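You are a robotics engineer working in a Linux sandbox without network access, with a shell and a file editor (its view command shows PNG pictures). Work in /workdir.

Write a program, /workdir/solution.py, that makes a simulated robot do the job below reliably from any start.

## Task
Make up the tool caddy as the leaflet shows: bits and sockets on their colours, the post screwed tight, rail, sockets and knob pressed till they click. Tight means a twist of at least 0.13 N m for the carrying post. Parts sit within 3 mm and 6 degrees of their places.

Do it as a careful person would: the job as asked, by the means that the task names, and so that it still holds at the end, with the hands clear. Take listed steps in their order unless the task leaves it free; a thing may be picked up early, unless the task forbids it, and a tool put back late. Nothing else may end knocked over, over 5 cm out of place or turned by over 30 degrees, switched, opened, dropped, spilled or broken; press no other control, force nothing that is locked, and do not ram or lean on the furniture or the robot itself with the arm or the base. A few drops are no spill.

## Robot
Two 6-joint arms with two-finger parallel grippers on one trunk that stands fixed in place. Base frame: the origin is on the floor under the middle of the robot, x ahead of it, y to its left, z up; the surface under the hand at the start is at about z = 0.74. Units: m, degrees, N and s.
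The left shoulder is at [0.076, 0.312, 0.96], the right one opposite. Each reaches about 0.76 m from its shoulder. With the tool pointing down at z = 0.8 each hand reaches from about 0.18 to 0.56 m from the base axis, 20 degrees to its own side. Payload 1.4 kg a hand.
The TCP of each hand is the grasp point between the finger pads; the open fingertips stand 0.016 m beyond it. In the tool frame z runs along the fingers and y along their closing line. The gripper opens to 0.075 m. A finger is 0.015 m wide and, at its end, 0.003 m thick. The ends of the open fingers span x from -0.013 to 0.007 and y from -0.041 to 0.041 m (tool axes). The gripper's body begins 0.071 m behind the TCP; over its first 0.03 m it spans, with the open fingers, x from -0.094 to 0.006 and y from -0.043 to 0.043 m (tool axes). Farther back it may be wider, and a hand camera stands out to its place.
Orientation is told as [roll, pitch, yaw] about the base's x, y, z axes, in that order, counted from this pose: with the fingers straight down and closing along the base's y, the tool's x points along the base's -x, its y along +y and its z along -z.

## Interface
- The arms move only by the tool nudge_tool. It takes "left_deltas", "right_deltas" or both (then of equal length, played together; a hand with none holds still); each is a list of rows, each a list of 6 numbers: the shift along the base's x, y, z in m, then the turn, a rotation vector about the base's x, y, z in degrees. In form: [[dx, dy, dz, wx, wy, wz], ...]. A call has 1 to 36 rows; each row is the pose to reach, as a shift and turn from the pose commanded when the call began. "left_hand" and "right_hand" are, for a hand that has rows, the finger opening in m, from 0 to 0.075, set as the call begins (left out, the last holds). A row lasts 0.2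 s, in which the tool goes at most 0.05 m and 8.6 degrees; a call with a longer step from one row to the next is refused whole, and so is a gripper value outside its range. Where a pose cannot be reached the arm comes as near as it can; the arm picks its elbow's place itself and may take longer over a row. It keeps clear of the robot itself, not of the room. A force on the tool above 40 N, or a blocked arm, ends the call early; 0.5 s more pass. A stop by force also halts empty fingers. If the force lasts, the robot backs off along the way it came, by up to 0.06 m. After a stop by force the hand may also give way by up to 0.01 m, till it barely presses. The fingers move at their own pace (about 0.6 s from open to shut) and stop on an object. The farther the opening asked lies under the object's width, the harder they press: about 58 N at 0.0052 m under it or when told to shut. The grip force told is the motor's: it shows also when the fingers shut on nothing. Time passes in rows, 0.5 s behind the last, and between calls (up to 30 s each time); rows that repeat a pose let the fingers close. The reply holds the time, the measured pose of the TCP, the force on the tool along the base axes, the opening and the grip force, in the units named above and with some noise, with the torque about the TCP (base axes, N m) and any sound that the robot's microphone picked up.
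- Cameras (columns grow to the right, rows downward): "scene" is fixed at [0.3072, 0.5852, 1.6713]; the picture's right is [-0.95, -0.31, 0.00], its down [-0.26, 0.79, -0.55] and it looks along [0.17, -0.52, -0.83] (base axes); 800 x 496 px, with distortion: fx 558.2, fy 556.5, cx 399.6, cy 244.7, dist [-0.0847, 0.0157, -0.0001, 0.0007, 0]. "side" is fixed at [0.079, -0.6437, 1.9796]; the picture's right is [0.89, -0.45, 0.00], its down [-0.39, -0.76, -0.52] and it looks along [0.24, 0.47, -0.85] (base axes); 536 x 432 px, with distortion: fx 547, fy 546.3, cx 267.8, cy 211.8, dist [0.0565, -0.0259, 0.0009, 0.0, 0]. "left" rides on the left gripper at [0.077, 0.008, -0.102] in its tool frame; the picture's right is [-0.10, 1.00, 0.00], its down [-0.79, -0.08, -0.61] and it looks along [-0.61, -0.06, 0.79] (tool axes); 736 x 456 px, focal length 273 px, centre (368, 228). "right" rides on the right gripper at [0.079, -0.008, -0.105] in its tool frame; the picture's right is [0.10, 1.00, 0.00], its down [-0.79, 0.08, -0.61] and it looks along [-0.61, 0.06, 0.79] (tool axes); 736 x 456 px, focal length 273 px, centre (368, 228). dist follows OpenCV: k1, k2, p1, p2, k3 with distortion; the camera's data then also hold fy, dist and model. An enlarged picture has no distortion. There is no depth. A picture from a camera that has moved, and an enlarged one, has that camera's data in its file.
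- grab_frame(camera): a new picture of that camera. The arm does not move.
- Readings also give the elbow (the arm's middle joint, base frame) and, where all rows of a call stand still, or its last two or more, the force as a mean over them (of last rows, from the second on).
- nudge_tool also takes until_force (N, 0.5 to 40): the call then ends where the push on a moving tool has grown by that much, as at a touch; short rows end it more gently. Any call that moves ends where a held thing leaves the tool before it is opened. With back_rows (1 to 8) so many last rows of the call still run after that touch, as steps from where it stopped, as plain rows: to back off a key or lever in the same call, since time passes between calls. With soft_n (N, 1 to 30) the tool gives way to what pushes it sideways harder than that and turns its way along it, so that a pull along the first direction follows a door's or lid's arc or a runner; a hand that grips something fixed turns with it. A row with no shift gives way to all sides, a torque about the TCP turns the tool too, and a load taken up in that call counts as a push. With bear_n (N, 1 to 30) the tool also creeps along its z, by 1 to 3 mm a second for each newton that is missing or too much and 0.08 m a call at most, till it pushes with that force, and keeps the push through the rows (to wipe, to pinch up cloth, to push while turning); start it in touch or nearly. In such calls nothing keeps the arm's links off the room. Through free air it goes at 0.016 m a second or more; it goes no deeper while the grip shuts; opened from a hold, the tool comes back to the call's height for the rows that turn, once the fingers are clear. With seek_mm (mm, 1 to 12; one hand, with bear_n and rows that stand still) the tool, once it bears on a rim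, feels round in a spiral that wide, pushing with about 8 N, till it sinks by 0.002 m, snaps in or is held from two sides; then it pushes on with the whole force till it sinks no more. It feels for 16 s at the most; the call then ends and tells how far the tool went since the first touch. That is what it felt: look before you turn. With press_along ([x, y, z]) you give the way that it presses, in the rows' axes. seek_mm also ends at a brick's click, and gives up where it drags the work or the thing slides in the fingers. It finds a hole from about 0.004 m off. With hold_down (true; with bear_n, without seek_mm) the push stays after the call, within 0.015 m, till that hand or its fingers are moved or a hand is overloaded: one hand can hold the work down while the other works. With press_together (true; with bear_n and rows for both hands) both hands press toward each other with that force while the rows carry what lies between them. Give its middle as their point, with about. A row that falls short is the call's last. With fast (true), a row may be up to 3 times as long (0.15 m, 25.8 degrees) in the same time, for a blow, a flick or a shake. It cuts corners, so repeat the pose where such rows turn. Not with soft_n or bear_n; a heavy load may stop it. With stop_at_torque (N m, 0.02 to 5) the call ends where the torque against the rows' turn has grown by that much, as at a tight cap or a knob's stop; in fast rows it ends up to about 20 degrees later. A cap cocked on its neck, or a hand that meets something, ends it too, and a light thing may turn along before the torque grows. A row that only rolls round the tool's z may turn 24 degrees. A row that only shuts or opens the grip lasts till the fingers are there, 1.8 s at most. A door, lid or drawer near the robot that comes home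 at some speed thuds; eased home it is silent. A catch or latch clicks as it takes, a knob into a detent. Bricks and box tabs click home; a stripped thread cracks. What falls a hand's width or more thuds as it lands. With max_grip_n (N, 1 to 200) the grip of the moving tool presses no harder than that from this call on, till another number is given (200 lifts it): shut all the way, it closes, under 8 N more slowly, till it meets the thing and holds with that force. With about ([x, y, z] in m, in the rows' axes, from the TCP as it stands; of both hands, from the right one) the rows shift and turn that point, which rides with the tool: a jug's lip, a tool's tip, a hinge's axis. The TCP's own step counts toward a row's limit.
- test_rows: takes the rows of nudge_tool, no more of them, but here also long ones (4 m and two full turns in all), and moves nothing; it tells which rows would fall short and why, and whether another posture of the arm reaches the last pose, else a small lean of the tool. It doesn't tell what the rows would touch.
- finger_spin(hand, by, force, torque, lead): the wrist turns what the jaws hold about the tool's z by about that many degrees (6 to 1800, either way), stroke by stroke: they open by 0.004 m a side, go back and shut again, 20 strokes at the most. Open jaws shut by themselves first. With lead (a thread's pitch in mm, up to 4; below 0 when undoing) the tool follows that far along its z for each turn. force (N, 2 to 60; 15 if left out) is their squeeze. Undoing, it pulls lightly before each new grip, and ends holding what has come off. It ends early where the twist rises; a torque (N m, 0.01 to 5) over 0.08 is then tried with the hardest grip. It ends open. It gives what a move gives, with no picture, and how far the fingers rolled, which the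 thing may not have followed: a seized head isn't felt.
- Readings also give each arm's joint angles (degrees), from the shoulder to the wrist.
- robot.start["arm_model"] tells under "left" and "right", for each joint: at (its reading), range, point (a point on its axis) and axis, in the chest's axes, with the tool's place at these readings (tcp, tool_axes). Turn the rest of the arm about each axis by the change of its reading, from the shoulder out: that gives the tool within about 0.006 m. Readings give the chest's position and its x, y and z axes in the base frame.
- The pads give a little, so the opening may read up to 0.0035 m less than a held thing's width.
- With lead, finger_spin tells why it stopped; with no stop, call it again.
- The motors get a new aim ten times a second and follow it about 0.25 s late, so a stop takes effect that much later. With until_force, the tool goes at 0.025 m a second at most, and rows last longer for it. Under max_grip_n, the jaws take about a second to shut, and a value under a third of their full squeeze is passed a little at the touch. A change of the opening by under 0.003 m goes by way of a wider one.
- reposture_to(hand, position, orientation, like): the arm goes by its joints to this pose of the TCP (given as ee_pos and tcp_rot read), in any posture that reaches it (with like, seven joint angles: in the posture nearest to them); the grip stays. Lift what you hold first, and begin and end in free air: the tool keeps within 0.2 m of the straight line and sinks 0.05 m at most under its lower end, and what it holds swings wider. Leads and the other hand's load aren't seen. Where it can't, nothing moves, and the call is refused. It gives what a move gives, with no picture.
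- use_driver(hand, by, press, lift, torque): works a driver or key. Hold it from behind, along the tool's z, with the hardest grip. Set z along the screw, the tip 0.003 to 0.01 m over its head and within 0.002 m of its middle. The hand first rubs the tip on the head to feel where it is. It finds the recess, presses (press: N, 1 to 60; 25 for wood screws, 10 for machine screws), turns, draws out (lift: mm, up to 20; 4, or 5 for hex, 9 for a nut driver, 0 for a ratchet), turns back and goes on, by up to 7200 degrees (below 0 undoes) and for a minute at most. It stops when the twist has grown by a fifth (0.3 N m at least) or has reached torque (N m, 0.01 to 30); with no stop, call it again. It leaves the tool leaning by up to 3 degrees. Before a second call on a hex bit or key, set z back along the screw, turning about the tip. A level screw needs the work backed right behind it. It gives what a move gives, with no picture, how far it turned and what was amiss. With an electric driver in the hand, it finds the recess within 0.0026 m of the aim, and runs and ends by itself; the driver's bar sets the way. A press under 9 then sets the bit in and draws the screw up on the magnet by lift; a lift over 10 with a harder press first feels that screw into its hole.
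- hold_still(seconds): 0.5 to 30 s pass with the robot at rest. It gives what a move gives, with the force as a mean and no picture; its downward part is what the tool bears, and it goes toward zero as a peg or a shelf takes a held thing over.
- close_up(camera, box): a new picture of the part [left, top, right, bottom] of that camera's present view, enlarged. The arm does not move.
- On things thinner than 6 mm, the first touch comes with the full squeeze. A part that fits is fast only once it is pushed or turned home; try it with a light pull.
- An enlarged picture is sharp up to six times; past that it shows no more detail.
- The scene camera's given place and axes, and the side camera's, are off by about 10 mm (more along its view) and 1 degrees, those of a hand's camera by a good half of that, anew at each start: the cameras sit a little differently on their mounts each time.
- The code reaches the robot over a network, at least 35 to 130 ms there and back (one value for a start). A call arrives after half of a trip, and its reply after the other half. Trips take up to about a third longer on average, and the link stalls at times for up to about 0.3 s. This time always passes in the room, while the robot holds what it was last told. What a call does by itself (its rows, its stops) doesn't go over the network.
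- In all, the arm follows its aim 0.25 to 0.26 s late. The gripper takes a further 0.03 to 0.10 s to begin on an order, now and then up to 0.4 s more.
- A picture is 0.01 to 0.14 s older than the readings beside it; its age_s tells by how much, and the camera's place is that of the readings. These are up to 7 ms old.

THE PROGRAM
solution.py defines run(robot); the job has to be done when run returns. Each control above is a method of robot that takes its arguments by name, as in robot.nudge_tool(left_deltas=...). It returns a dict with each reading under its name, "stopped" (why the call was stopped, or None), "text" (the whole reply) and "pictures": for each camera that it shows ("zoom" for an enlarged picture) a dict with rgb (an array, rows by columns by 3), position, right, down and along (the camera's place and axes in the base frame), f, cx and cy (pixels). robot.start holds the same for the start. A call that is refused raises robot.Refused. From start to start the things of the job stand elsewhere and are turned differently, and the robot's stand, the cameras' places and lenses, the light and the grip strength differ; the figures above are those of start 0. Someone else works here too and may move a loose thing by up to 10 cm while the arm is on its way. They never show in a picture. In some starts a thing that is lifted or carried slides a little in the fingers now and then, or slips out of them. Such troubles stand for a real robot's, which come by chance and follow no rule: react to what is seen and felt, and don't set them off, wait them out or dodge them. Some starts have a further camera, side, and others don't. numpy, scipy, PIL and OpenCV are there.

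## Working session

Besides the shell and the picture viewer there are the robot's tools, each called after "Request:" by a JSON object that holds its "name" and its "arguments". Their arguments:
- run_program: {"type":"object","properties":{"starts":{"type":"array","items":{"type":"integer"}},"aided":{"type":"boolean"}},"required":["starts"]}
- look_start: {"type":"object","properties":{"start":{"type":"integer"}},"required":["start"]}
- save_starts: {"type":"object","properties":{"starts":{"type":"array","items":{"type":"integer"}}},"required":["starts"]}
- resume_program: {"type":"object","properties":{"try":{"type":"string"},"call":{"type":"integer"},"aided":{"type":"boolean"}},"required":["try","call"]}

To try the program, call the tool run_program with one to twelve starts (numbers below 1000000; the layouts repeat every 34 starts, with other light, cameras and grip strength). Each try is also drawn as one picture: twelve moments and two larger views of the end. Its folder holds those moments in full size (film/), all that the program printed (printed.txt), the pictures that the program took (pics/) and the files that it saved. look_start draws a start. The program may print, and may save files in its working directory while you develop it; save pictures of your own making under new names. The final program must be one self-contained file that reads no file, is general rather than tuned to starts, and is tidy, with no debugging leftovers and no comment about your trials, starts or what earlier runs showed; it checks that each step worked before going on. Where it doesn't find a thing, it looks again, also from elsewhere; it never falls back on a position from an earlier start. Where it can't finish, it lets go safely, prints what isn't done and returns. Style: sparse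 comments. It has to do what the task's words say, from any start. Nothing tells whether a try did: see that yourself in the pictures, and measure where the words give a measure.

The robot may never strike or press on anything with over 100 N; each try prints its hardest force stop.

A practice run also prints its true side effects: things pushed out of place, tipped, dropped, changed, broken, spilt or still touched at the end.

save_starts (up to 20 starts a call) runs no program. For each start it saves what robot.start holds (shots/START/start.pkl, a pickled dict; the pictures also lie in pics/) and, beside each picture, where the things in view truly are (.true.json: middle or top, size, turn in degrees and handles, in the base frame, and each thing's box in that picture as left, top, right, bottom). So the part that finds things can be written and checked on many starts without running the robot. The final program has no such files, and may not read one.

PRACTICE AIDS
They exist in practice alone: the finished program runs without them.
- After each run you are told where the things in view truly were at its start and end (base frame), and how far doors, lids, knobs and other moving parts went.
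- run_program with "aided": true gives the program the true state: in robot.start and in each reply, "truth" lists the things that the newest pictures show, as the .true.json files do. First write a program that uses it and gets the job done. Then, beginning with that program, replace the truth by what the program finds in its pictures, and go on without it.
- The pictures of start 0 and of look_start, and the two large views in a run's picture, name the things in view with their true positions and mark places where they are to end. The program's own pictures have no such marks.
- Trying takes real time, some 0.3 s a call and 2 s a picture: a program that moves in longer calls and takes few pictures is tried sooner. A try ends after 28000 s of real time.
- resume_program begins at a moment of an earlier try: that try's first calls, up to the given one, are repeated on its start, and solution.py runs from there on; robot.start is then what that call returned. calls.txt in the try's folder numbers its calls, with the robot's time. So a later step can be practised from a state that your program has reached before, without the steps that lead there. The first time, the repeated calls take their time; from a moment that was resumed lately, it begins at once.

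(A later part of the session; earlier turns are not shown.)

View /workdir/o.png

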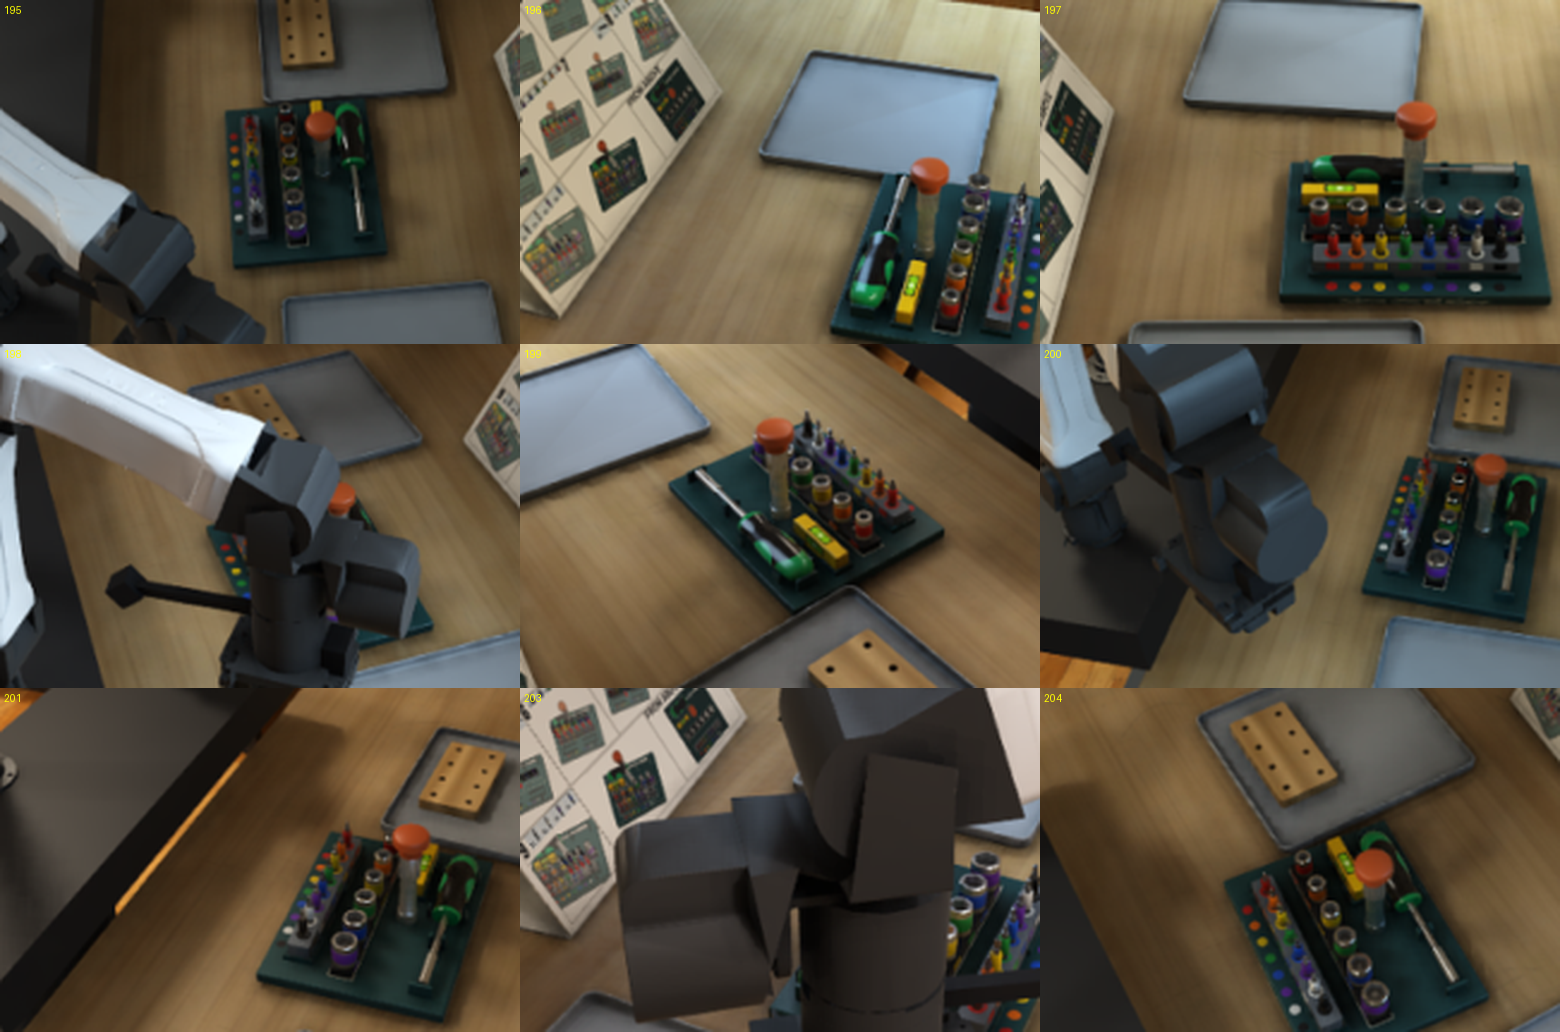

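```bash
cd /workdir; cat src/job.py
```

```text
import numpy as np
from kin import *
from arm import *
from calib import *
from plan import *
from debug import *

WIDE = (108, 0, 628, 322)
# Stations of a hand: bearing (outwards from straight ahead), reach, height and lean.
SURVEY = np.array([(25, 0.27, 0.97, 12), (-20, 0.27, 0.97, 14), (-55, 0.32, 0.97, 14),
                   (-45, 0.45, 0.97, 22), (-12, 0.43, 0.97, 22), (20, 0.43, 0.97, 22)])
VARIANTS = np.array([(0, 0, 0, 0), (14, 0.02, -0.02, 4), (6, -0.04, -0.03, -6)])
PARK = (35, 0.25, 0.96, 0)
HAND = np.concatenate([apart(TIPS, 0.02)[::6], apart(TIPS, 0.06)[::6], apart(ROOTS, 0.05), BODY])
TIGHT = 0.24


class Stuck(Exception):
    """Trying again would not help."""


def station(arm, bearing, reach, z, lean):
    bearing = np.radians(bearing) * np.sign(ARM_Y[arm.hand])
    return frame(aim(bearing, np.radians(lean)), (0.06 + reach * np.cos(bearing), ARM_Y[arm.hand] + reach * np.sin(bearing), z))


def levelled(pose, z=None):
    return flat(*pose[:2, 3], pose[2, 3] if z is None else z, yaw_of(pose))


class Grasp:
    """A part in the fingers; hold is the hand's pose in the part's frame."""

    def __init__(self, part, arm, step):
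        hold = inv(part.pose) @ arm.pose
        off = hold @ inv(step.hold)
        spin = np.arctan2(off[1, 0] - off[0, 1], off[0, 0] + off[1, 1])
        if part.turns:
            spin = np.round(spin * part.turns / (2 * np.pi)) * 2 * np.pi / part.turns
        hold = frame(rot(2, -spin)) @ hold
        # The fingers square the part up and centre it as they shut.
        closing = step.hold[:3, 1]
        for _ in range(3):
            hold[:3, :3] = turn(np.cross(hold[:3, 1], closing)) @ hold[:3, :3]
        hold[:3, 3] -= closing * ((hold[:3, 3] - step.hold[:3, 3]) @ closing)
        self.thing, self.hold, self.width, self.opening = part, hold, step.width, arm.opening
        self.middle, self.failures, self.excess = step.hold[:3, 3], 0, 0
        part.held, part.handled, part.origin, part.refuted = True, True, part.pose, []

    def lost(self, tool):
        self.thing.lose(tool @ inv(self.hold))


class Approach:
    """Moves the held part about a place. Strokes are x, y, z in mm, turns in degrees and forces, in that place's axes."""

    def __init__(self, arm, goal, start):
        self.arm, self.hold, self.clicks = arm, arm.grasp.hold, arm.clicks
        self.place = goal @ inv(self.hold)
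        self.start_at(start)

    def start_at(self, start):
        arm, self.shift = self.arm, np.zeros(2)
        free = arm.settle(self.hand(start), near=0.001, tries=3) < 0.006
        self.lead = free * (arm.order - (2 * arm.q + arm.joints(self.hand(start))) / 3)

    def hand(self, stroke):
        return self.place @ twist(np.r_[np.r_[stroke[:2] + self.shift, stroke[2]] * MM, np.radians(stroke[3:6])]) @ self.hold

    @property
    def at(self):
        return (inv(self.place) @ self.arm.pose @ inv(self.hold))[:3, 3] / MM

    @property
    def spot(self):
        return np.clip(self.at[:2], -4, 4)

    @property
    def clicked(self):
        return self.arm.clicks > self.clicks

    def go(self, *strokes, **options):
        strokes = np.array(strokes, float)
        stopped = self.arm.push(np.array([self.hand(s) for s in strokes]), strokes[:, 6:] @ self.place[:3, :3].T, self.lead, **options)
        log('   go', strokes[-1, [0, 1, 2, 8]].round(1), sh(inv(self.place) @ self.arm.pose @ inv(self.hold)), 'CLICK' * self.clicked)  #dbg
        keep('go', stroke=strokes[-1], at=self.at, click=self.clicked)  #dbg
        return stopped

    def land(self, spot, rim, tilt=(0, 0)):
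        """Come down lightly on the rim; gives how far from the spot."""
        self.go(stroke(*spot, rim + 11, tilt), stroke(*spot, rim - 2, tilt), stroke(*spot, rim - 2, tilt, down=1.7))
        if self.at[2] > rim + 6:
            self.arm.grasp.excess = self.at[2] - rim
            self.arm.grasp.failures += 1
            self.lift(self.at[2])
            raise Trouble('it lands too high')
        return self.at[:2] - spot

    def hook_in(self, part):
        """Dip one corner of a bar into its pocket, slide it into the pocket's corner and lay it flat."""
        corners = np.random.default_rng(self.arm.grasp.failures).permutation([(1, 1), (1, -1), (-1, 1), (-1, -1)])
        tilts = np.degrees(corners[:, ::-1] * (-1.4, 2.8) * MM / part.shape.hi[1::-1])
        reachable = np.flatnonzero([self.arm.room(self.hand(stroke(0, 0, part.depth, tilt))) > 0 for tilt in tilts])
        if not len(reachable):
            reachable, tilts = np.arange(4), tilts / 2
        for k in np.resize(reachable, 6):
            corner, (roll, pitch) = corners[k], tilts[k]
            slide, rim, sway = 2.3 * corner, part.depth, np.degrees(MM / part.shape.hi[0])
            off = self.land(corner * (-4.5, -4), rim + 2, (roll, pitch))
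            if abs(off).max() < 2.7:
                self.go(stroke(0, 0, rim - 3, (roll, pitch), slide, 2),
                        *[stroke(0, 0, rim - 4, (roll, 0), slide, 2, yaw) for yaw in (0, sway + 0.5, -sway - 0.5)],
                        stroke(0, 0, 2, (0, 0), slide / 2, 3), stroke(0, 0, 0, down=4))
                if self.at[2] < 3:
                    return True
            self.lift(rim)
            self.shift -= 0.6 * np.clip(off, -3.5, 3.5)
        return False

    def rub_in(self, part):
        """Land on the seat and rub to and fro, a little farther along each time, till the part drops in; then press it home."""
        rim, sway, way = part.depth - 1, 0.9 * (part.turns > 0), 0
        for k in range(4):
            off = self.land((part.bias, 0), part.depth)
            rim, way = np.clip(self.at[2], rim, part.depth + 2.5), -way or -np.copysign(1, off[0])
            wide = min(1.8 + 0.5 * (k // 2 + self.arm.grasp.failures), 3.3)
            for x in part.bias + way * np.arange(7):
                if self.has_dropped(rim) or way * (self.at[0] - part.bias) > wide:
                    break
                self.go(*[stroke(x, side * wide, part.depth - 3, (0, 0), (0, 1.1 * side), 1.8, side * sway) for side in (way, -way)],
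                        stroke(x, 0, part.depth - 3, down=2), speed=0.1)
            if self.has_dropped(rim) and self.press_home(part, rim):
                return True
            self.lift(part.depth)
            self.shift -= 0.5 * off
        return False

    def has_dropped(self, rim):
        if rim - 2.4 < self.at[2] < rim - 1.2:
            self.go(stroke(*self.spot, rim - 6, down=2.2))
        return self.clicked or self.at[2] < rim - 2.4

    def press_home(self, part, rim):
        if part.turns and not part.snaps:
            self.start_at(stroke(0, 0, 3.5))
        spot = self.spot
        for force in (4, 8, 12, 16, 21) if part.snaps else (3, 6):
            stopped = self.go(stroke(*spot, 0, down=force), may_stop=True)
            home = self.clicked and self.at[2] < 2.5 if part.snaps else self.at[2] < part.rest + 1.5
            if home or stopped or self.at[2] > rim - 2.4:
                break
        home = self.at[2] < part.rest + part.play + 2.5 * self.clicked
        if home and part.snaps and not self.clicked and self.arm.grasp.failures < 2:
            self.lift(part.depth)
            raise Trouble('it does not click')
        return home

    def lift(self, rim):
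        self.go(stroke(*self.spot, rim + 11))


def stroke(x, y, z, tilt=(0, 0), slide=(0, 0), down=0, yaw=0):
    return np.array([x, y, z, *tilt, yaw, *slide, -down])


class Job:
    def __init__(self, robot):
        self.robot, self.world = robot, World()
        self.arms = [Arm(robot, hand) for hand in ARM_Y]
        self.out, self.stale, self.tray_moved = None, False, False
        self.tours = self.unheard = self.rolls = 0

    def look(self, arm, points=None, margin=20):
        """A picture from the hand, enlarged round the points if any are given."""
        box = WIDE
        if points is not None:
            seen = put(inv(arm.camera(arm.q)), points)
            uv = seen[:, :2] / np.maximum(seen[:, 2:], 0.03) * arm.lens[0] + arm.lens[1]
            size = 2 * arm.lens[1]
            lo, hi = np.clip(uv.min(0) - margin, 0, size), np.clip(uv.max(0) + margin, 0, size)
            half = size / 2 * np.clip(((hi - lo) / size).max(), 0.25, 1)
            middle = np.clip((lo + hi) / 2, half, size - half)
            box = (*(middle - half), *(middle + half))
        for _ in range(3):
            before = arm.camera(arm.q)
            view = View(self.robot.close_up(camera=arm.hand, box=[int(round(v)) for v in box])['pictures']['zoom'], arm)
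            if np.linalg.norm(small(inv(before) @ view.pose) * (1, 1, 1, 0.2, 0.2, 0.2)) < 0.002:
                break
            log('   still moving')  #dbg
            arm.wait(0.2)
        return view

    def travel(self, arm, goal, opening=None):
        """Go up, over and down to a pose, no higher than the way needs."""
        if self.out is not arm:
            self.park()
        self.out, arm.bound_for = arm, goal
        points, here, grasp = HAND, arm.true(arm.order), arm.grasp
        if grasp:
            points = np.concatenate([points, put(inv(grasp.hold), footprint(grasp.thing))])
        relief = Relief(self.world.known(), 32)
        lowest = 0.95 if self.stale else min(here[2, 3], goal[2, 3], 0.98)
        for z in np.arange(lowest, 0.99, 0.015):
            up, down = arm.column(here, z), arm.column(goal, z)[::-1]
            way = arm.true(np.linspace(up[-1], down[0], 25))
            gap = np.minimum(relief.gaps(way, points, 32)[0], relief.gaps(arm.motor(way), MOTOR, 32)[0]).min()
            if gap > 28 and (arm.room(way).min() > 0 or z > 0.88):
                break
        if z > here[2, 3] + 0.003:
            arm.follow(up[1:], 0.7 if grasp else 1.0)
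        arm.follow(down[:1], 1.0 if grasp else 1.8, None if grasp else opening, 1)
        arm.expect(down[0])
        if z > goal[2, 3] + 0.003:
            arm.follow(down[1:], 0.7, rest=1)
            arm.expect(down[-1])

    def park(self):
        if self.out is not None:
            self.travel(self.out, station(self.out, *PARK), 0.0)
            self.out = None

    def views_from(self, arm, poses, points=None):
        views = []
        for pose in poses:
            try:
                self.travel(arm, pose, 0.0)
                views.append(self.look(arm, points))
            except Trouble as trouble:
                print('A view is left out:', trouble)
        return views

    def views_round(self, point, radius, count):
        """Pictures of one place from several sides."""
        points = point + radius * np.array([(1, 0, 0), (-1, 0, 0), (0, 1, 0), (0, -1, 0)])
        arm = min(self.arms, key=lambda arm: abs(point[1] - ARM_Y[arm.hand]) - 0.15 * (arm is self.out) + bool(arm.grasp))
        return self.views_from(arm, [arm.true(q) for q in varied_postures(arm, points, count)])

    def tour(self):
        """Pictures of the whole table, from a little elsewhere each time."""
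        places = SURVEY + VARIANTS[self.tours % len(VARIANTS)]
        self.tours += 1
        arms = sorted(self.arms, key=lambda arm: arm is not self.out)
        return [view for arm in arms for view in self.views_from(arm, [station(arm, *place) for place in places])]

    def balance(self, views):
        for arm in self.arms:
            own = [view for view in views if view.arm is arm]
            gains = neutral_gains(own)
            arm.gains = arm.gains * gains
            log('gains', arm.gains)  #dbg
            for view in own:
                view.image = balanced(view.image, gains)

    def spot_base(self, views):
        """Sightings of the base, wherever it is; the best one first."""
        base = self.world.base
        guesses = sorted(((*guess_base(view, base), view) for view in views), key=lambda guess: -guess[0])
        return [seen for merit, pose, view in guesses if merit > 0.4 for seen in sight_base(view, base, pose, [3, 3, 8, 3.5, 3.5, 1.5])]

    def survey(self):
        """Calibrate both arms on the base, and find all things."""
        base = self.world.base
        for arm in self.arms:
            arm.follow([arm.joints(station(arm, *PARK))], 2, 0)
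        for _ in range(3):
            views = self.tour()
            self.balance(views)
            sightings = self.spot_base(views)
            if not sightings:
                continue
            base.pose = calibrate(self.arms, sightings, levelled(sightings[0][0].pose @ sightings[0][1].pose, TABLE))
            for arm in self.arms[::-1]:
                postures = telling_postures(arm, base.pose, 8)
                near = self.views_from(arm, [arm.true(q) for q in postures], put(base.pose, base.shape.corners()))
                views, sightings = views + near, sightings + self.spot_base(near)
            self.park()
            first = sightings
            for spread in ([2, 2, 2, 0.5, 0.5, 0.5], [1, 1, 1, 0.25, 0.25, 0.25], None):
                base.pose = calibrate(self.arms, sightings, base.pose)
                for view in views:
                    view.place()
                log('sightings', [sum(view.arm is arm for view, _ in sightings) for arm in self.arms])  #dbg
                if spread:
                    sightings = [seen for view in views for seen in sight_base(view, base, base.pose, spread)]
            strays = sum(np.linalg.norm(put(view.pose @ seen.pose, DOTS) - put(base.pose, DOTS)) > 0.012 for view, seen in first)
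            log('strays', strays, len(first))  #dbg
            if strays < 4 and min(sum(view.arm is arm for view, _ in sightings) for arm in self.arms) >= 6:
                return self.world.take_stock(views)
            for arm in self.arms:
                arm.errors = SAG.copy()
        raise Stuck('the base is not to be seen clearly')

    def find_base(self, views):
        world, base = self.world, self.world.base
        found = Fit(base.pose)
        for view in world.best_views(base, base.pose, views, 3) + sorted(views, key=lambda view: -guess_base(view, base, [0])[0])[:2]:
            if found.support < 0.85:
                found = max(found, world.fit_base(view), key=lambda f: f.support - 10 / (f.count + 1))
        log('find base %.2f' % found.support, sh(inv(base.pose) @ found.pose))  #dbg
        if found.support < 0.65:
            raise Trouble('the base is not to be seen')
        world.move_base(levelled(found.pose, TABLE))
        return found.pose

    def review(self, wanted):
        """Look over the table again, and closely where the wanted parts were last seen."""
        self.stale, views = True, []
        for part in [part for part in wanted if part.last is not None][:2]:
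            views += self.views_round(np.r_[part.last[:2, 3], TABLE + 0.015], 0.05 + 0.02 * part.searches, 3)
        views += self.tour()
        self.find_base(views)
        self.world.take_stock(views)
        self.stale = False

    def sight_caddy(self, view, about):
        """The base's pose as the hand sees it from where it now is."""
< truncated lines 317-448 >
...@ up
        if early > 6 and abs(early - grasp.excess) > 7 and grasp.failures < 6:
            grasp.excess, self.stale = early, True
            raise Trouble('it touches too early')
        grasp.thing.pose = frame(None, approach.place[:3, :3] @ approach.at * (MM, MM, 0)) @ step.target
        self.let_go(arm, grasp.width + 0.016)
        if early > 6 or 0.1 < abs(step.target[2, 2]) < 0.99:
            grasp.thing.lose(grasp.thing.pose)

    def drag_base(self, step):
        arm, base = step.arm, self.world.base
        self.take(base, step)
        hold, way = inv(base.pose) @ arm.pose, (step.target - base.pose)[:3, 3]
        # The fingers give a little before the base follows.
        goal = frame(None, 0.004 * way / (np.linalg.norm(way) + 1e-9)) @ step.target @ hold
        try:
            arm.line(goal, 0.3)
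            for _ in range(2):
                arm.line(frame(None, arm.miss(goal)[:3]) @ arm.true(arm.order), 0.2)
        finally:
            self.world.move_base(levelled(arm.pose @ inv(hold), TABLE))
            self.let_go(arm, step.opening)
        arm.rise(0.05)
        self.sight_caddy(self.look(arm), np.zeros(3))

    def drag_tray(self, tray, step):
        self.take(tray, step)
        self.tray_moved = self.stale = True
        try:
            step.arm.line(step.target @ inv(tray.pose) @ step.arm.true(step.arm.order), 0.2)
        finally:
            self.let_go(step.arm, step.opening)

    def line_up(self, step):
        """Measure a held part and its seat in one picture; gives the hand's pose with the part seated."""
        arm, world, part = step.arm, self.world, step.arm.grasp.thing
        spin = inv(world.base.pose @ part.seat) @ step.target
        view = self.hover(arm, step.target, (part.depth + 17) * MM)
        base, carrier = self.sight_caddy(view, part.seat[:3, 3]), part.carrier
        seat = base @ part.seat
        if carrier:
            spread = [1, 1, 0.5, 0.05, 0.05, 0.4 * carrier.turns]
            found = fit([view], carrier.shape, base @ carrier.seat, spread, world.bodies(carrier, world.base), put(inv(carrier.seat), part.seat[:3, 3]))
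            log('   carrier %.2f %d' % (found.support, found.count), sh(inv(base @ carrier.seat) @ found.pose))  #dbg
            if found.support > 0.6 and found.count > 60 and arm.grasp.failures % 3 != 2:
                seat = found.pose @ inv(carrier.seat) @ part.seat
        step.target = world.base.pose @ part.seat @ spin
        goal = seat @ spin @ arm.grasp.hold
        keep('goal', name=part.name, hand=arm.hand, base=base, seat=seat, goal=goal, tool=view.tool)  #dbg
        if arm.room(goal) < -0.02 or np.linalg.norm(arm.miss(goal)[:2]) > 0.02:
            raise Trouble('its seat has shifted')
        return goal

    def tighten(self):
        """One step towards having the post tight; tells whether it is."""
        post = self.world.post
        if not post.fitted:
            self.bring_to_seat(post)
        elif (step := plan_screw(self.world, self.arms)) is None:
            self.draw_base_near()
        else:
            self.take(post, step)
            try:
                post.fast = self.screw(step.arm, step.hold, step.width + 0.012)
            finally:
                self.let_go(step.arm, step.opening)
            if not post.fast:
                post.lose(post.pose)
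        return post.fast

    def screw(self, arm, hold, opening):
        """Turn the post, stroke by stroke, till the twist shows that it is tight."""
        post = levelled(arm.pose @ inv(hold))

        def hand(angles, z):
            return levelled(post, z) @ frame(rot(2, angles)) @ hold

        def limit(way):
            angles = way * np.radians(np.arange(0, 200, 4))
            fine = (arm.room(hand(angles, None)) > 0.06) & (abs(arm.joints(hand(angles, None))[:, 5]) < 1.7)
            return angles[max(fine.argmin() - 1, 0)]

        first, last, angle, turned, free, felt, careful = limit(1), limit(-1), 0.0, 0.0, [0.05], [0], False
        log('   strokes', np.degrees([first, last]))  #dbg
        while turned < np.radians(2200) and first - last > 0.5 and arm.opening > 0.016:
            if angle - last < 0.04:
                arm.follow([arm.q], 0.5)
                arm.grip(opening)
                z = TABLE + DECK * MM + 0.002
                arm.follow(arm.joints(hand(np.linspace(angle, first, 12), z)), 1.5)
                arm.settle(hand(first, z), near=0.0008)
                arm.grip(0)
                angle = first
            end, z = angle - 0.04 if careful else last, (arm.pose @ inv(hold))[2, 3] - 0.005
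            limits = {} if careful else {'stop_at_torque': 0.17}
            stopped = arm.follow(arm.joints(hand(np.linspace(angle, end, 12)[1:], z)), 0.6, rest=2, may_stop=True, **limits)
            if stopped:
                end = angle + wrap(yaw_of(inv(post) @ arm.pose @ inv(hold)) - (angle + end) / 2) + (end - angle) / 2
            turned, angle = turned + max(angle - end, 0.04), end
            felt.append(0 if stopped else arm.torque - np.median(free))
            log('   turn %.0f %.0f' % tuple(np.degrees([turned, angle])), arm.torque, (inv(post) @ arm.pose @ inv(hold))[:3, 3].round(4) * 1e3)  #dbg
            if np.mean(felt[-2:]) > TIGHT:
                return True
            if not stopped and not careful:
                free.append(arm.torque)
            careful = bool(stopped) or felt[-1] > 0.08
        return False

    def seat(self, step):
        arm, world = step.arm, self.world
        part, width = arm.grasp.thing, arm.grasp.width
        approach = Approach(arm, self.line_up(step), stroke(0, 0, part.depth + 9))
        if not (approach.hook_in if part in (world.level, world.holder) else approach.rub_in)(part):
            raise Trouble('it does not go in')
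        part.pose, part.fitted, part.fast = world.base.pose @ part.seat, True, approach.clicked
        self.let_go(arm, width + 0.008)
        view = self.look(arm)
        base = self.sight_caddy(view, part.seat[:3, 3])
        if not self.looks_seated(part, [view], base) and not part.fast:
            self.confirm([part], self.views_round(part.middle, 0.04, 3))

    def looks_seated(self, part, views, base):
        """Base is the base's pose as these views show it."""
        world = self.world
        seat = world.base.pose @ part.seat
        sure, pose = world.examine(part, seat, views, 2, 1.5)
        log('   seated', part.name, '%.2f' % sure, sh(inv(seat) @ pose))  #dbg
        return sure > 0.3 and any(world.at_seat(part, raised(pose, z)) for z in (0, (seat - base @ part.seat)[2, 3]))

    def confirm(self, parts, views):
        """Mark those of the parts as loose that the views do not show on their seats."""
        base = self.find_base(views)
        for part in parts:
            if not self.looks_seated(part, views, base):
                part.lose(part.pose)

    def bring_to_seat(self, part):
        """One step on a part's way; tells whether it is fitted."""
        if part.fitted:
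            return True
        if part.held:
            arm = next(arm for arm in self.arms if arm.grasp)
            step = self.next_place(arm, arm.grasp.failures < 3)
        else:
            step = plan_step(self.world, part, self.arms)
            if step is None:
                return self.make_room(part)
            if len(step.arm.shunned) > 2 and self.sweep_in(part):
                return False
            self.pick(part, step)
        if step.final:
            self.seat(step)
        else:
            self.set_down(step)
        return part.fitted

    def next_place(self, arm, to_seat):
        arm.grasp.failures += 1
        step = plan_place(self.world, arm, to_seat)
        if step is None:
            raise Stuck('there is no place for the ' + arm.grasp.thing.name)
        return step

    def move_aside(self, part, keep_off):
        step = plan_step(self.world, part, self.arms, Relief(keep_off))
        if step:
            self.pick(part, step)
            self.set_down(step)
        return step is not None

    def sweep_in(self, part):
        """One step towards pushing a far part nearer with the holder; tells whether there is a way to."""
        found = plan_sweep(self.world, part, self.arms)
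        if found is None:
            return False
        step, shift = found
        self.pick(self.world.holder, step)
        if step.final:
            arm, start = step.arm, step.target @ step.hold
            log('sweep', part.name, step.hold[:3, 3].round(3), start[:3, 3].round(3), shift.round(3))  #dbg
            run_up = RUN_UP * shift / np.linalg.norm(shift)
            arm.rise(0.04)
            self.see_hold(arm)
            self.travel(arm, raised(start, 0.05))
            arm.settle(raised(start, 0.025), 0.5, 0.0015, 3)
            arm.settle(start, 0.25, 0.001, 3)
            part.pose = part.origin = frame(None, shift - run_up) @ part.pose
            part.handled, part.refuted = True, []
            for move in (shift, -run_up):
                arm.line(frame(None, move) @ arm.true(arm.order), 0.15)
            step = self.next_place(arm, False)
        self.set_down(step)
        return True

    def make_room(self, part):
        """Clear a part's neighbour away, or else draw a tray, the part or the base nearer."""
        def circle(radius):
            return [Thing('room', [lathe([(0, radius / MM), (9, radius / MM)], 'mixed')]).at(frame(None, part.middle))]

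        if any(self.move_aside(other, circle(max(0.09, gap + 0.05))) for other, gap in in_the_way(self.world, part, self.arms)):
            return
        if not self.tray_moved and (found := plan_tray(self.world, part, self.arms)):
            self.drag_tray(*found)
        elif not self.sweep_in(part) and self.draw_base_near():
            self.move_aside(part, circle(0.09))
            part.lose(part.pose)

    def draw_base_near(self):
        """One step towards having the base in easy reach; tells whether it is there."""
        world = self.world
        step, blocking = plan_drag(world, self.arms)
        if step is None:
            return True
        log('drag', step.target[:2, 3] - world.base.pose[:2, 3], [part.name for part in blocking])  #dbg
        keep_off = [world.base.at(pose) for pose in between(world.base.pose, step.target, 4)]
        if not any(self.move_aside(part, keep_off) for part in blocking):
            self.drag_base(step)
        return False

    def press_again(self, part):
        step = plan_step(self.world, part, self.arms)
        if step is None or not step.final:
            return
        arm = step.arm
        try:
            self.take(part, step)
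        except Trouble:
            part.lose(part.pose)
            raise
        pose, lead = arm.pose, arm.order - arm.q
        try:
            for force in (5, 10, 14):
                arm.push(pose[None], np.array([(0, 0, -force)]), lead)
        finally:
            self.let_go(arm, step.width + 0.008)

    def secure(self):
        """Press the snapped parts again, the latest first, while fewer clicks hold than there are parts."""
        snapped = [part for part in self.world.parts if part.snaps and part.fitted]

        def missing():
            return len(snapped) - sum(arm.clicks for arm in self.arms) - self.unheard

        for part in snapped[::-1]:
            if missing() > 0:
                log('press again', part.name, missing())  #dbg
                self.press_again(part)
        self.unheard += missing()
        return True

    def persist(self, thing, attempt):
        """Repeat an attempt till it is done, looking for what has gone astray in between; tells whether it got done."""
        for arm in self.arms:
            arm.shunned = []
        for _ in range(18):
            wanted = [part for part in self.world.parts if part.pose is None and part.searches < 3]
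            busy = [arm for arm in self.arms if arm.grasp and arm.grasp.thing is not thing]
            try:
                if self.stale or wanted:
                    self.review(wanted)
                elif thing.pose is None:
                    raise Stuck('it is not to be found')
                elif busy:
                    self.set_down(self.next_place(busy[0], False))
                elif attempt():
                    checkpoint(self, thing.name)  #dbg
                    return True
            except Trouble as trouble:
                print(f'{thing.name}: {trouble}')
                log('TROUBLE', thing.name, trouble)  #dbg
                if self.out:
                    self.out.shunned.append(self.out.bound_for)
            except Stuck as reason:
                print(f'{thing.name}: {reason}')
                break
        log('STUCK', thing.name)  #dbg
        return False

    def inspect(self):
        world = self.world
        self.confirm([part for part in world.parts if part.fitted and not part.fast], self.views_round(world.base.middle, 0.09, 4))
        return True

    def assemble(self):
        """Fit all parts, look the caddy over, and go back to what is amiss."""
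        world, given_up = self.world, []
        self.persist(world.base, self.draw_base_near)
        for _ in range(3):
            for part in world.parts:
                if part.done or given_up.count(part) > 1 or part.carrier and not part.carrier.done:
                    continue
                part.searches, part.refuted = 0, []
                if self.persist(part, self.tighten if part is world.post else lambda: self.bring_to_seat(part)):
                    self.persist(world.base, self.secure)
                else:
                    given_up.append(part)
            self.persist(world.base, self.inspect)
            if all(part.done for part in world.parts):
                return

    def withdraw(self):
        """Put down what is held and take the hands away."""
        self.stale = False
        for arm in self.arms:
            for _ in range(7):
                try:
                    if arm.grasp:
                        self.set_down(self.next_place(arm, False))
                except (Trouble, Stuck) as trouble:
                    print(trouble)
        try:
            for arm in self.arms:
                if arm.grasp:
                    self.let_go(arm, arm.grasp.width + 0.016)
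            self.park()
        except Trouble as trouble:
            print(trouble)


def run(robot):
    robot = Rec(robot)  #dbg
    job = Job(robot)
    LOG.job = job  #dbg
    try:
        job.survey()
        checkpoint(job, 'survey')  #dbg
        if MODE == 'survey': return  #dbg
        job.assemble()
    except Exception as reason:
        print('Stopping:', reason)
        import traceback; log('STOP', reason, '' if isinstance(reason, (Stuck, Trouble)) else traceback.format_exc())  #dbg
    job.withdraw()
    undone = [part.name for part in job.world.parts if not part.done]
    print('Not done: ' + ', '.join(undone) if undone else 'The caddy is made up.')
```

```bash
cd /workdir; cat > ends.py <<'EOF'
import sys, glob, os
from PIL import Image, ImageDraw
run=sys.argv[1]; ss=sys.argv[2:]
ims=[]
for s in ss:
    fs=sorted(glob.glob(f'runs/{run}_start{s}/pics/*.png'), key=lambda f:int(os.path.basename(f).split('_')[0]))
    im=Image.open(fs[-2]).convert('RGB').resize((560,347),Image.LANCZOS)
    ImageDraw.Draw(im).text((4,4),str(s),fill='yellow'); ims.append(im)
M=Image.new('RGB',(1680,347*((len(ims)+2)//3)))
for i,c in enumerate(ims): M.paste(c,((i%3)*560,(i//3)*347))
M.save('o.png')
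EOF
python3 ends.py 054 195 196 197 198 199 200 201 203 204; sed -n 316,450p src/job.py
```

```text
        """The base's pose as the hand sees it from where it now is."""
        world, was, found = self.world, self.world.base.pose, self.world.fit_base(view, about)
        log('   base %.2f %d' % (found.support, found.count), sh(inv(was) @ found.pose))  #dbg
        if found.support < (0.55 if colour_score([view], world.base.shape, found.pose[None])[0] > 0.25 else 0.68):
            self.stale = True
            raise Trouble('the base is not where it was')
        world.move_base(levelled(found.pose, TABLE))
        if np.linalg.norm(put(was, about) - put(found.pose, about)) > 0.012:
            raise Trouble('the base has shifted')
        return found.pose

    def sight_part(self, part, arm):
        """Correct a part's pose by a close picture, or mark the part as missing."""
        was = part.pose
        for again in (False, True):
            if again:
                # A stretched arm can trail its readings for a moment.
                arm.wait(2)
            view = self.look(arm, put(was, part.shape.corners()), 40)
            sure, pose = self.world.examine(part, was, [view], 3, 0.4)
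            if sure > 0.3 and np.linalg.norm((pose - was)[:3, 3]) < 0.005:
                break
        for doubts in [(8, 1)] + [(4, 0.4, 5)] * (part in self.world.bits):
            if sure < 0.5:
                rival = self.world.examine(part, was, [view], *doubts)
                sure, pose = rival if rival[0] > sure + 0.05 else (sure, pose)
        log('   sight %.2f' % sure, sh(inv(was) @ pose))  #dbg
        if part in self.world.sockets and not part.upright:
            rival = self.world.examine(part, pose @ frame(rot(0, np.pi), 2 * part.shape.middle), [view], 3, 0.4)
            log('   other end %.2f' % rival[0], was[:3, 2].round(2))  #dbg
            sure, pose = rival if rival[0] > sure + 0.05 + 0.1 * pose[2, 2] else (sure, pose)
        if sure < (0.13 if part is self.world.driver else 0.22) - 0.03 * len(part.refuted):
            part.refuted.append(was)
            part.lose(was)
            raise Trouble('it is not where it was')
        part.pose = pose
        if np.linalg.norm(small(inv(was) @ pose) * (1, 1, 1, 0, 0, 0.06 * bool(part.turns))) > 0.009:
            raise Trouble('it has shifted')

    def take(self, thing, step):
        """Look at a thing from close by and shut the fingers on it."""
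        arm, was, point = step.arm, thing.pose, step.grasp[:3, 3]
        arm.tip[1, 3] = np.median(arm.tips_seen)
        log('take', thing.name, arm.hand, '%.1f' % step.merit, 'final' if step.final else 'staging', 'tilt %.0f' % np.degrees(np.arccos(min(1, -step.grasp[2, 2]))), was[:3, 3].round(3))  #dbg
        self.travel(arm, raised(step.grasp, 0.05), step.opening)
        keep('take', name=thing.name, hand=arm.hand, pose=was)  #dbg
        if thing is self.world.base or thing.fitted:
            view = self.look(arm, put(was, thing.shape.corners()), 40)
            self.sight_caddy(view, put(inv(self.world.base.pose), point) * (1, 1, 0))
        elif thing in self.world.parts:
            self.sight_part(thing, arm)
        turned = yaw_of(thing.pose @ inv(was)) if thing.turns or not thing.upright else 0
        grasp = flat(*put(thing.pose @ inv(was), point), turned) @ frame(None, -point) @ step.grasp
        if arm.room(grasp) < -0.02:
            raise Trouble('it is out of reach this way')
        arm.settle(raised(grasp, 0.025), 0.5, 0.0015, 3)
        arm.settle(raised(grasp, 0.012), 0.3, 0.001, 3)
        if arm.settle(grasp, 0.25, 0.001) < 0.0045:
            arm.grip(0)
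            log('   grip %.1f of %.1f' % (arm.opening * 1e3, step.width * 1e3), sh(inv(grasp) @ arm.pose))  #dbg
            if (-0.007 if thing is self.world.driver else -0.004) < arm.opening - step.width < 0.0018:
                return
            arm.grip(step.opening)
        self.stale = True
        raise Trouble('the fingers did not get round it')

    def pick(self, part, step):
        self.take(part, step)
        if part is self.world.driver and step.arm.opening < step.width - 0.002 and self.rolls < 6:
            self.roll_flat(part, step)
            raise Trouble('it lay on a side of its handle')
        step.arm.grasp = Grasp(part, step.arm, step)

    def roll_flat(self, part, step):
        """Turn a gripped part a little about its length, each time the other way, and let it settle."""
        arm, axis = step.arm, frame(part.pose[:3, :3], part.middle)
        self.rolls += 1
        rolls = np.radians([16, 12, 9]) * (-1) ** self.rolls
        goals = raised(axis @ frame(rot(0, rolls)) @ inv(axis) @ arm.pose, 0.007)
        clear = rate(arm, goals, step.opening, Relief(self.world.known(part))) > NO / 2
        try:
            if clear.any():
                arm.rise(0.008, 0.3)
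                arm.settle(goals[clear.argmax()], near=0.001, tries=3)
        finally:
            self.let_go(arm, step.opening)

    def see_hold(self, arm):
        """Measure how the part lies in the fingers; gives the view, with the part as one of the hand's own bodies."""
        view, grasp = self.look(arm), arm.grasp
        part = grasp.thing
        found = self.world.fit_held(view, part, grasp.hold)
        log('   held %.2f %d' % (found.support, found.count), sh(grasp.hold @ inv(view.tool) @ found.pose))  #dbg
        keep('held', name=part.name, hand=arm.hand, prior=grasp.hold, hold=inv(found.pose) @ view.tool, support=found.support)  #dbg
        hold = inv(found.pose) @ view.tool
        swung = hold[2, :3] @ grasp.hold[2, :3] < 0.99
        if found.support > (0.45 if part.turns else 0.75 if swung else 0.55):
            grasp.hold = hold
        if found.support > 0.75:
            arm.tips_seen.append(arm.tip[1, 3] + put(inv(hold), grasp.middle)[1])
            log('   tip %.1f' % (arm.tips_seen[-1] * 1e3))  #dbg
        view.own.append((part.shape, view.tool @ inv(grasp.hold)))
        return view

    def let_go(self, arm, opening):
        if arm.grasp:
            arm.grasp.thing.held, arm.grasp = False, None
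        arm.follow([arm.q], 0.5, may_stop=True)
        arm.grip(opening)
        if abs(arm.pose[2, 1]) > 0.5:
            arm.line(arm.true(arm.order) @ frame(None, (0, 0, -0.02)), 0.2)
        arm.rise(0.05)

    def hover(self, arm, target, height):
        """Bring the held part over a place and measure its hold there."""
        hold = arm.grasp.hold
        self.travel(arm, raised(target @ hold, height))
        view = self.see_hold(arm)
        if np.linalg.norm(small(inv(hold) @ arm.grasp.hold) * (1, 1, 1, 0.05, 0.05, 0.05)) > 0.009:
            raise Trouble('it has slid in the fingers')
        return view

    def set_down(self, step):
        """Lower the held part on to a place. Twice the same early touch means that it hangs low in the fingers."""
        arm, grasp = step.arm, step.arm.grasp
        self.hover(arm, step.target, 0.035)
        up = step.target[2, :3]
        approach = Approach(arm, step.target @ grasp.hold, np.r_[(10 + grasp.excess) * up, np.zeros(6)])
        for height in np.arange(grasp.excess - 4, -13, -8):
            approach.go(np.r_[height * up, 0, 0, 0, -up])
            if approach.at @ up < 2.5 or approach.at @ up > height + 10:
                break
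        early = approach.at @ up
        if early > 6 and abs(early - grasp.excess) > 7 and grasp.failures < 6:
            grasp.excess, self.stale = early, True
```

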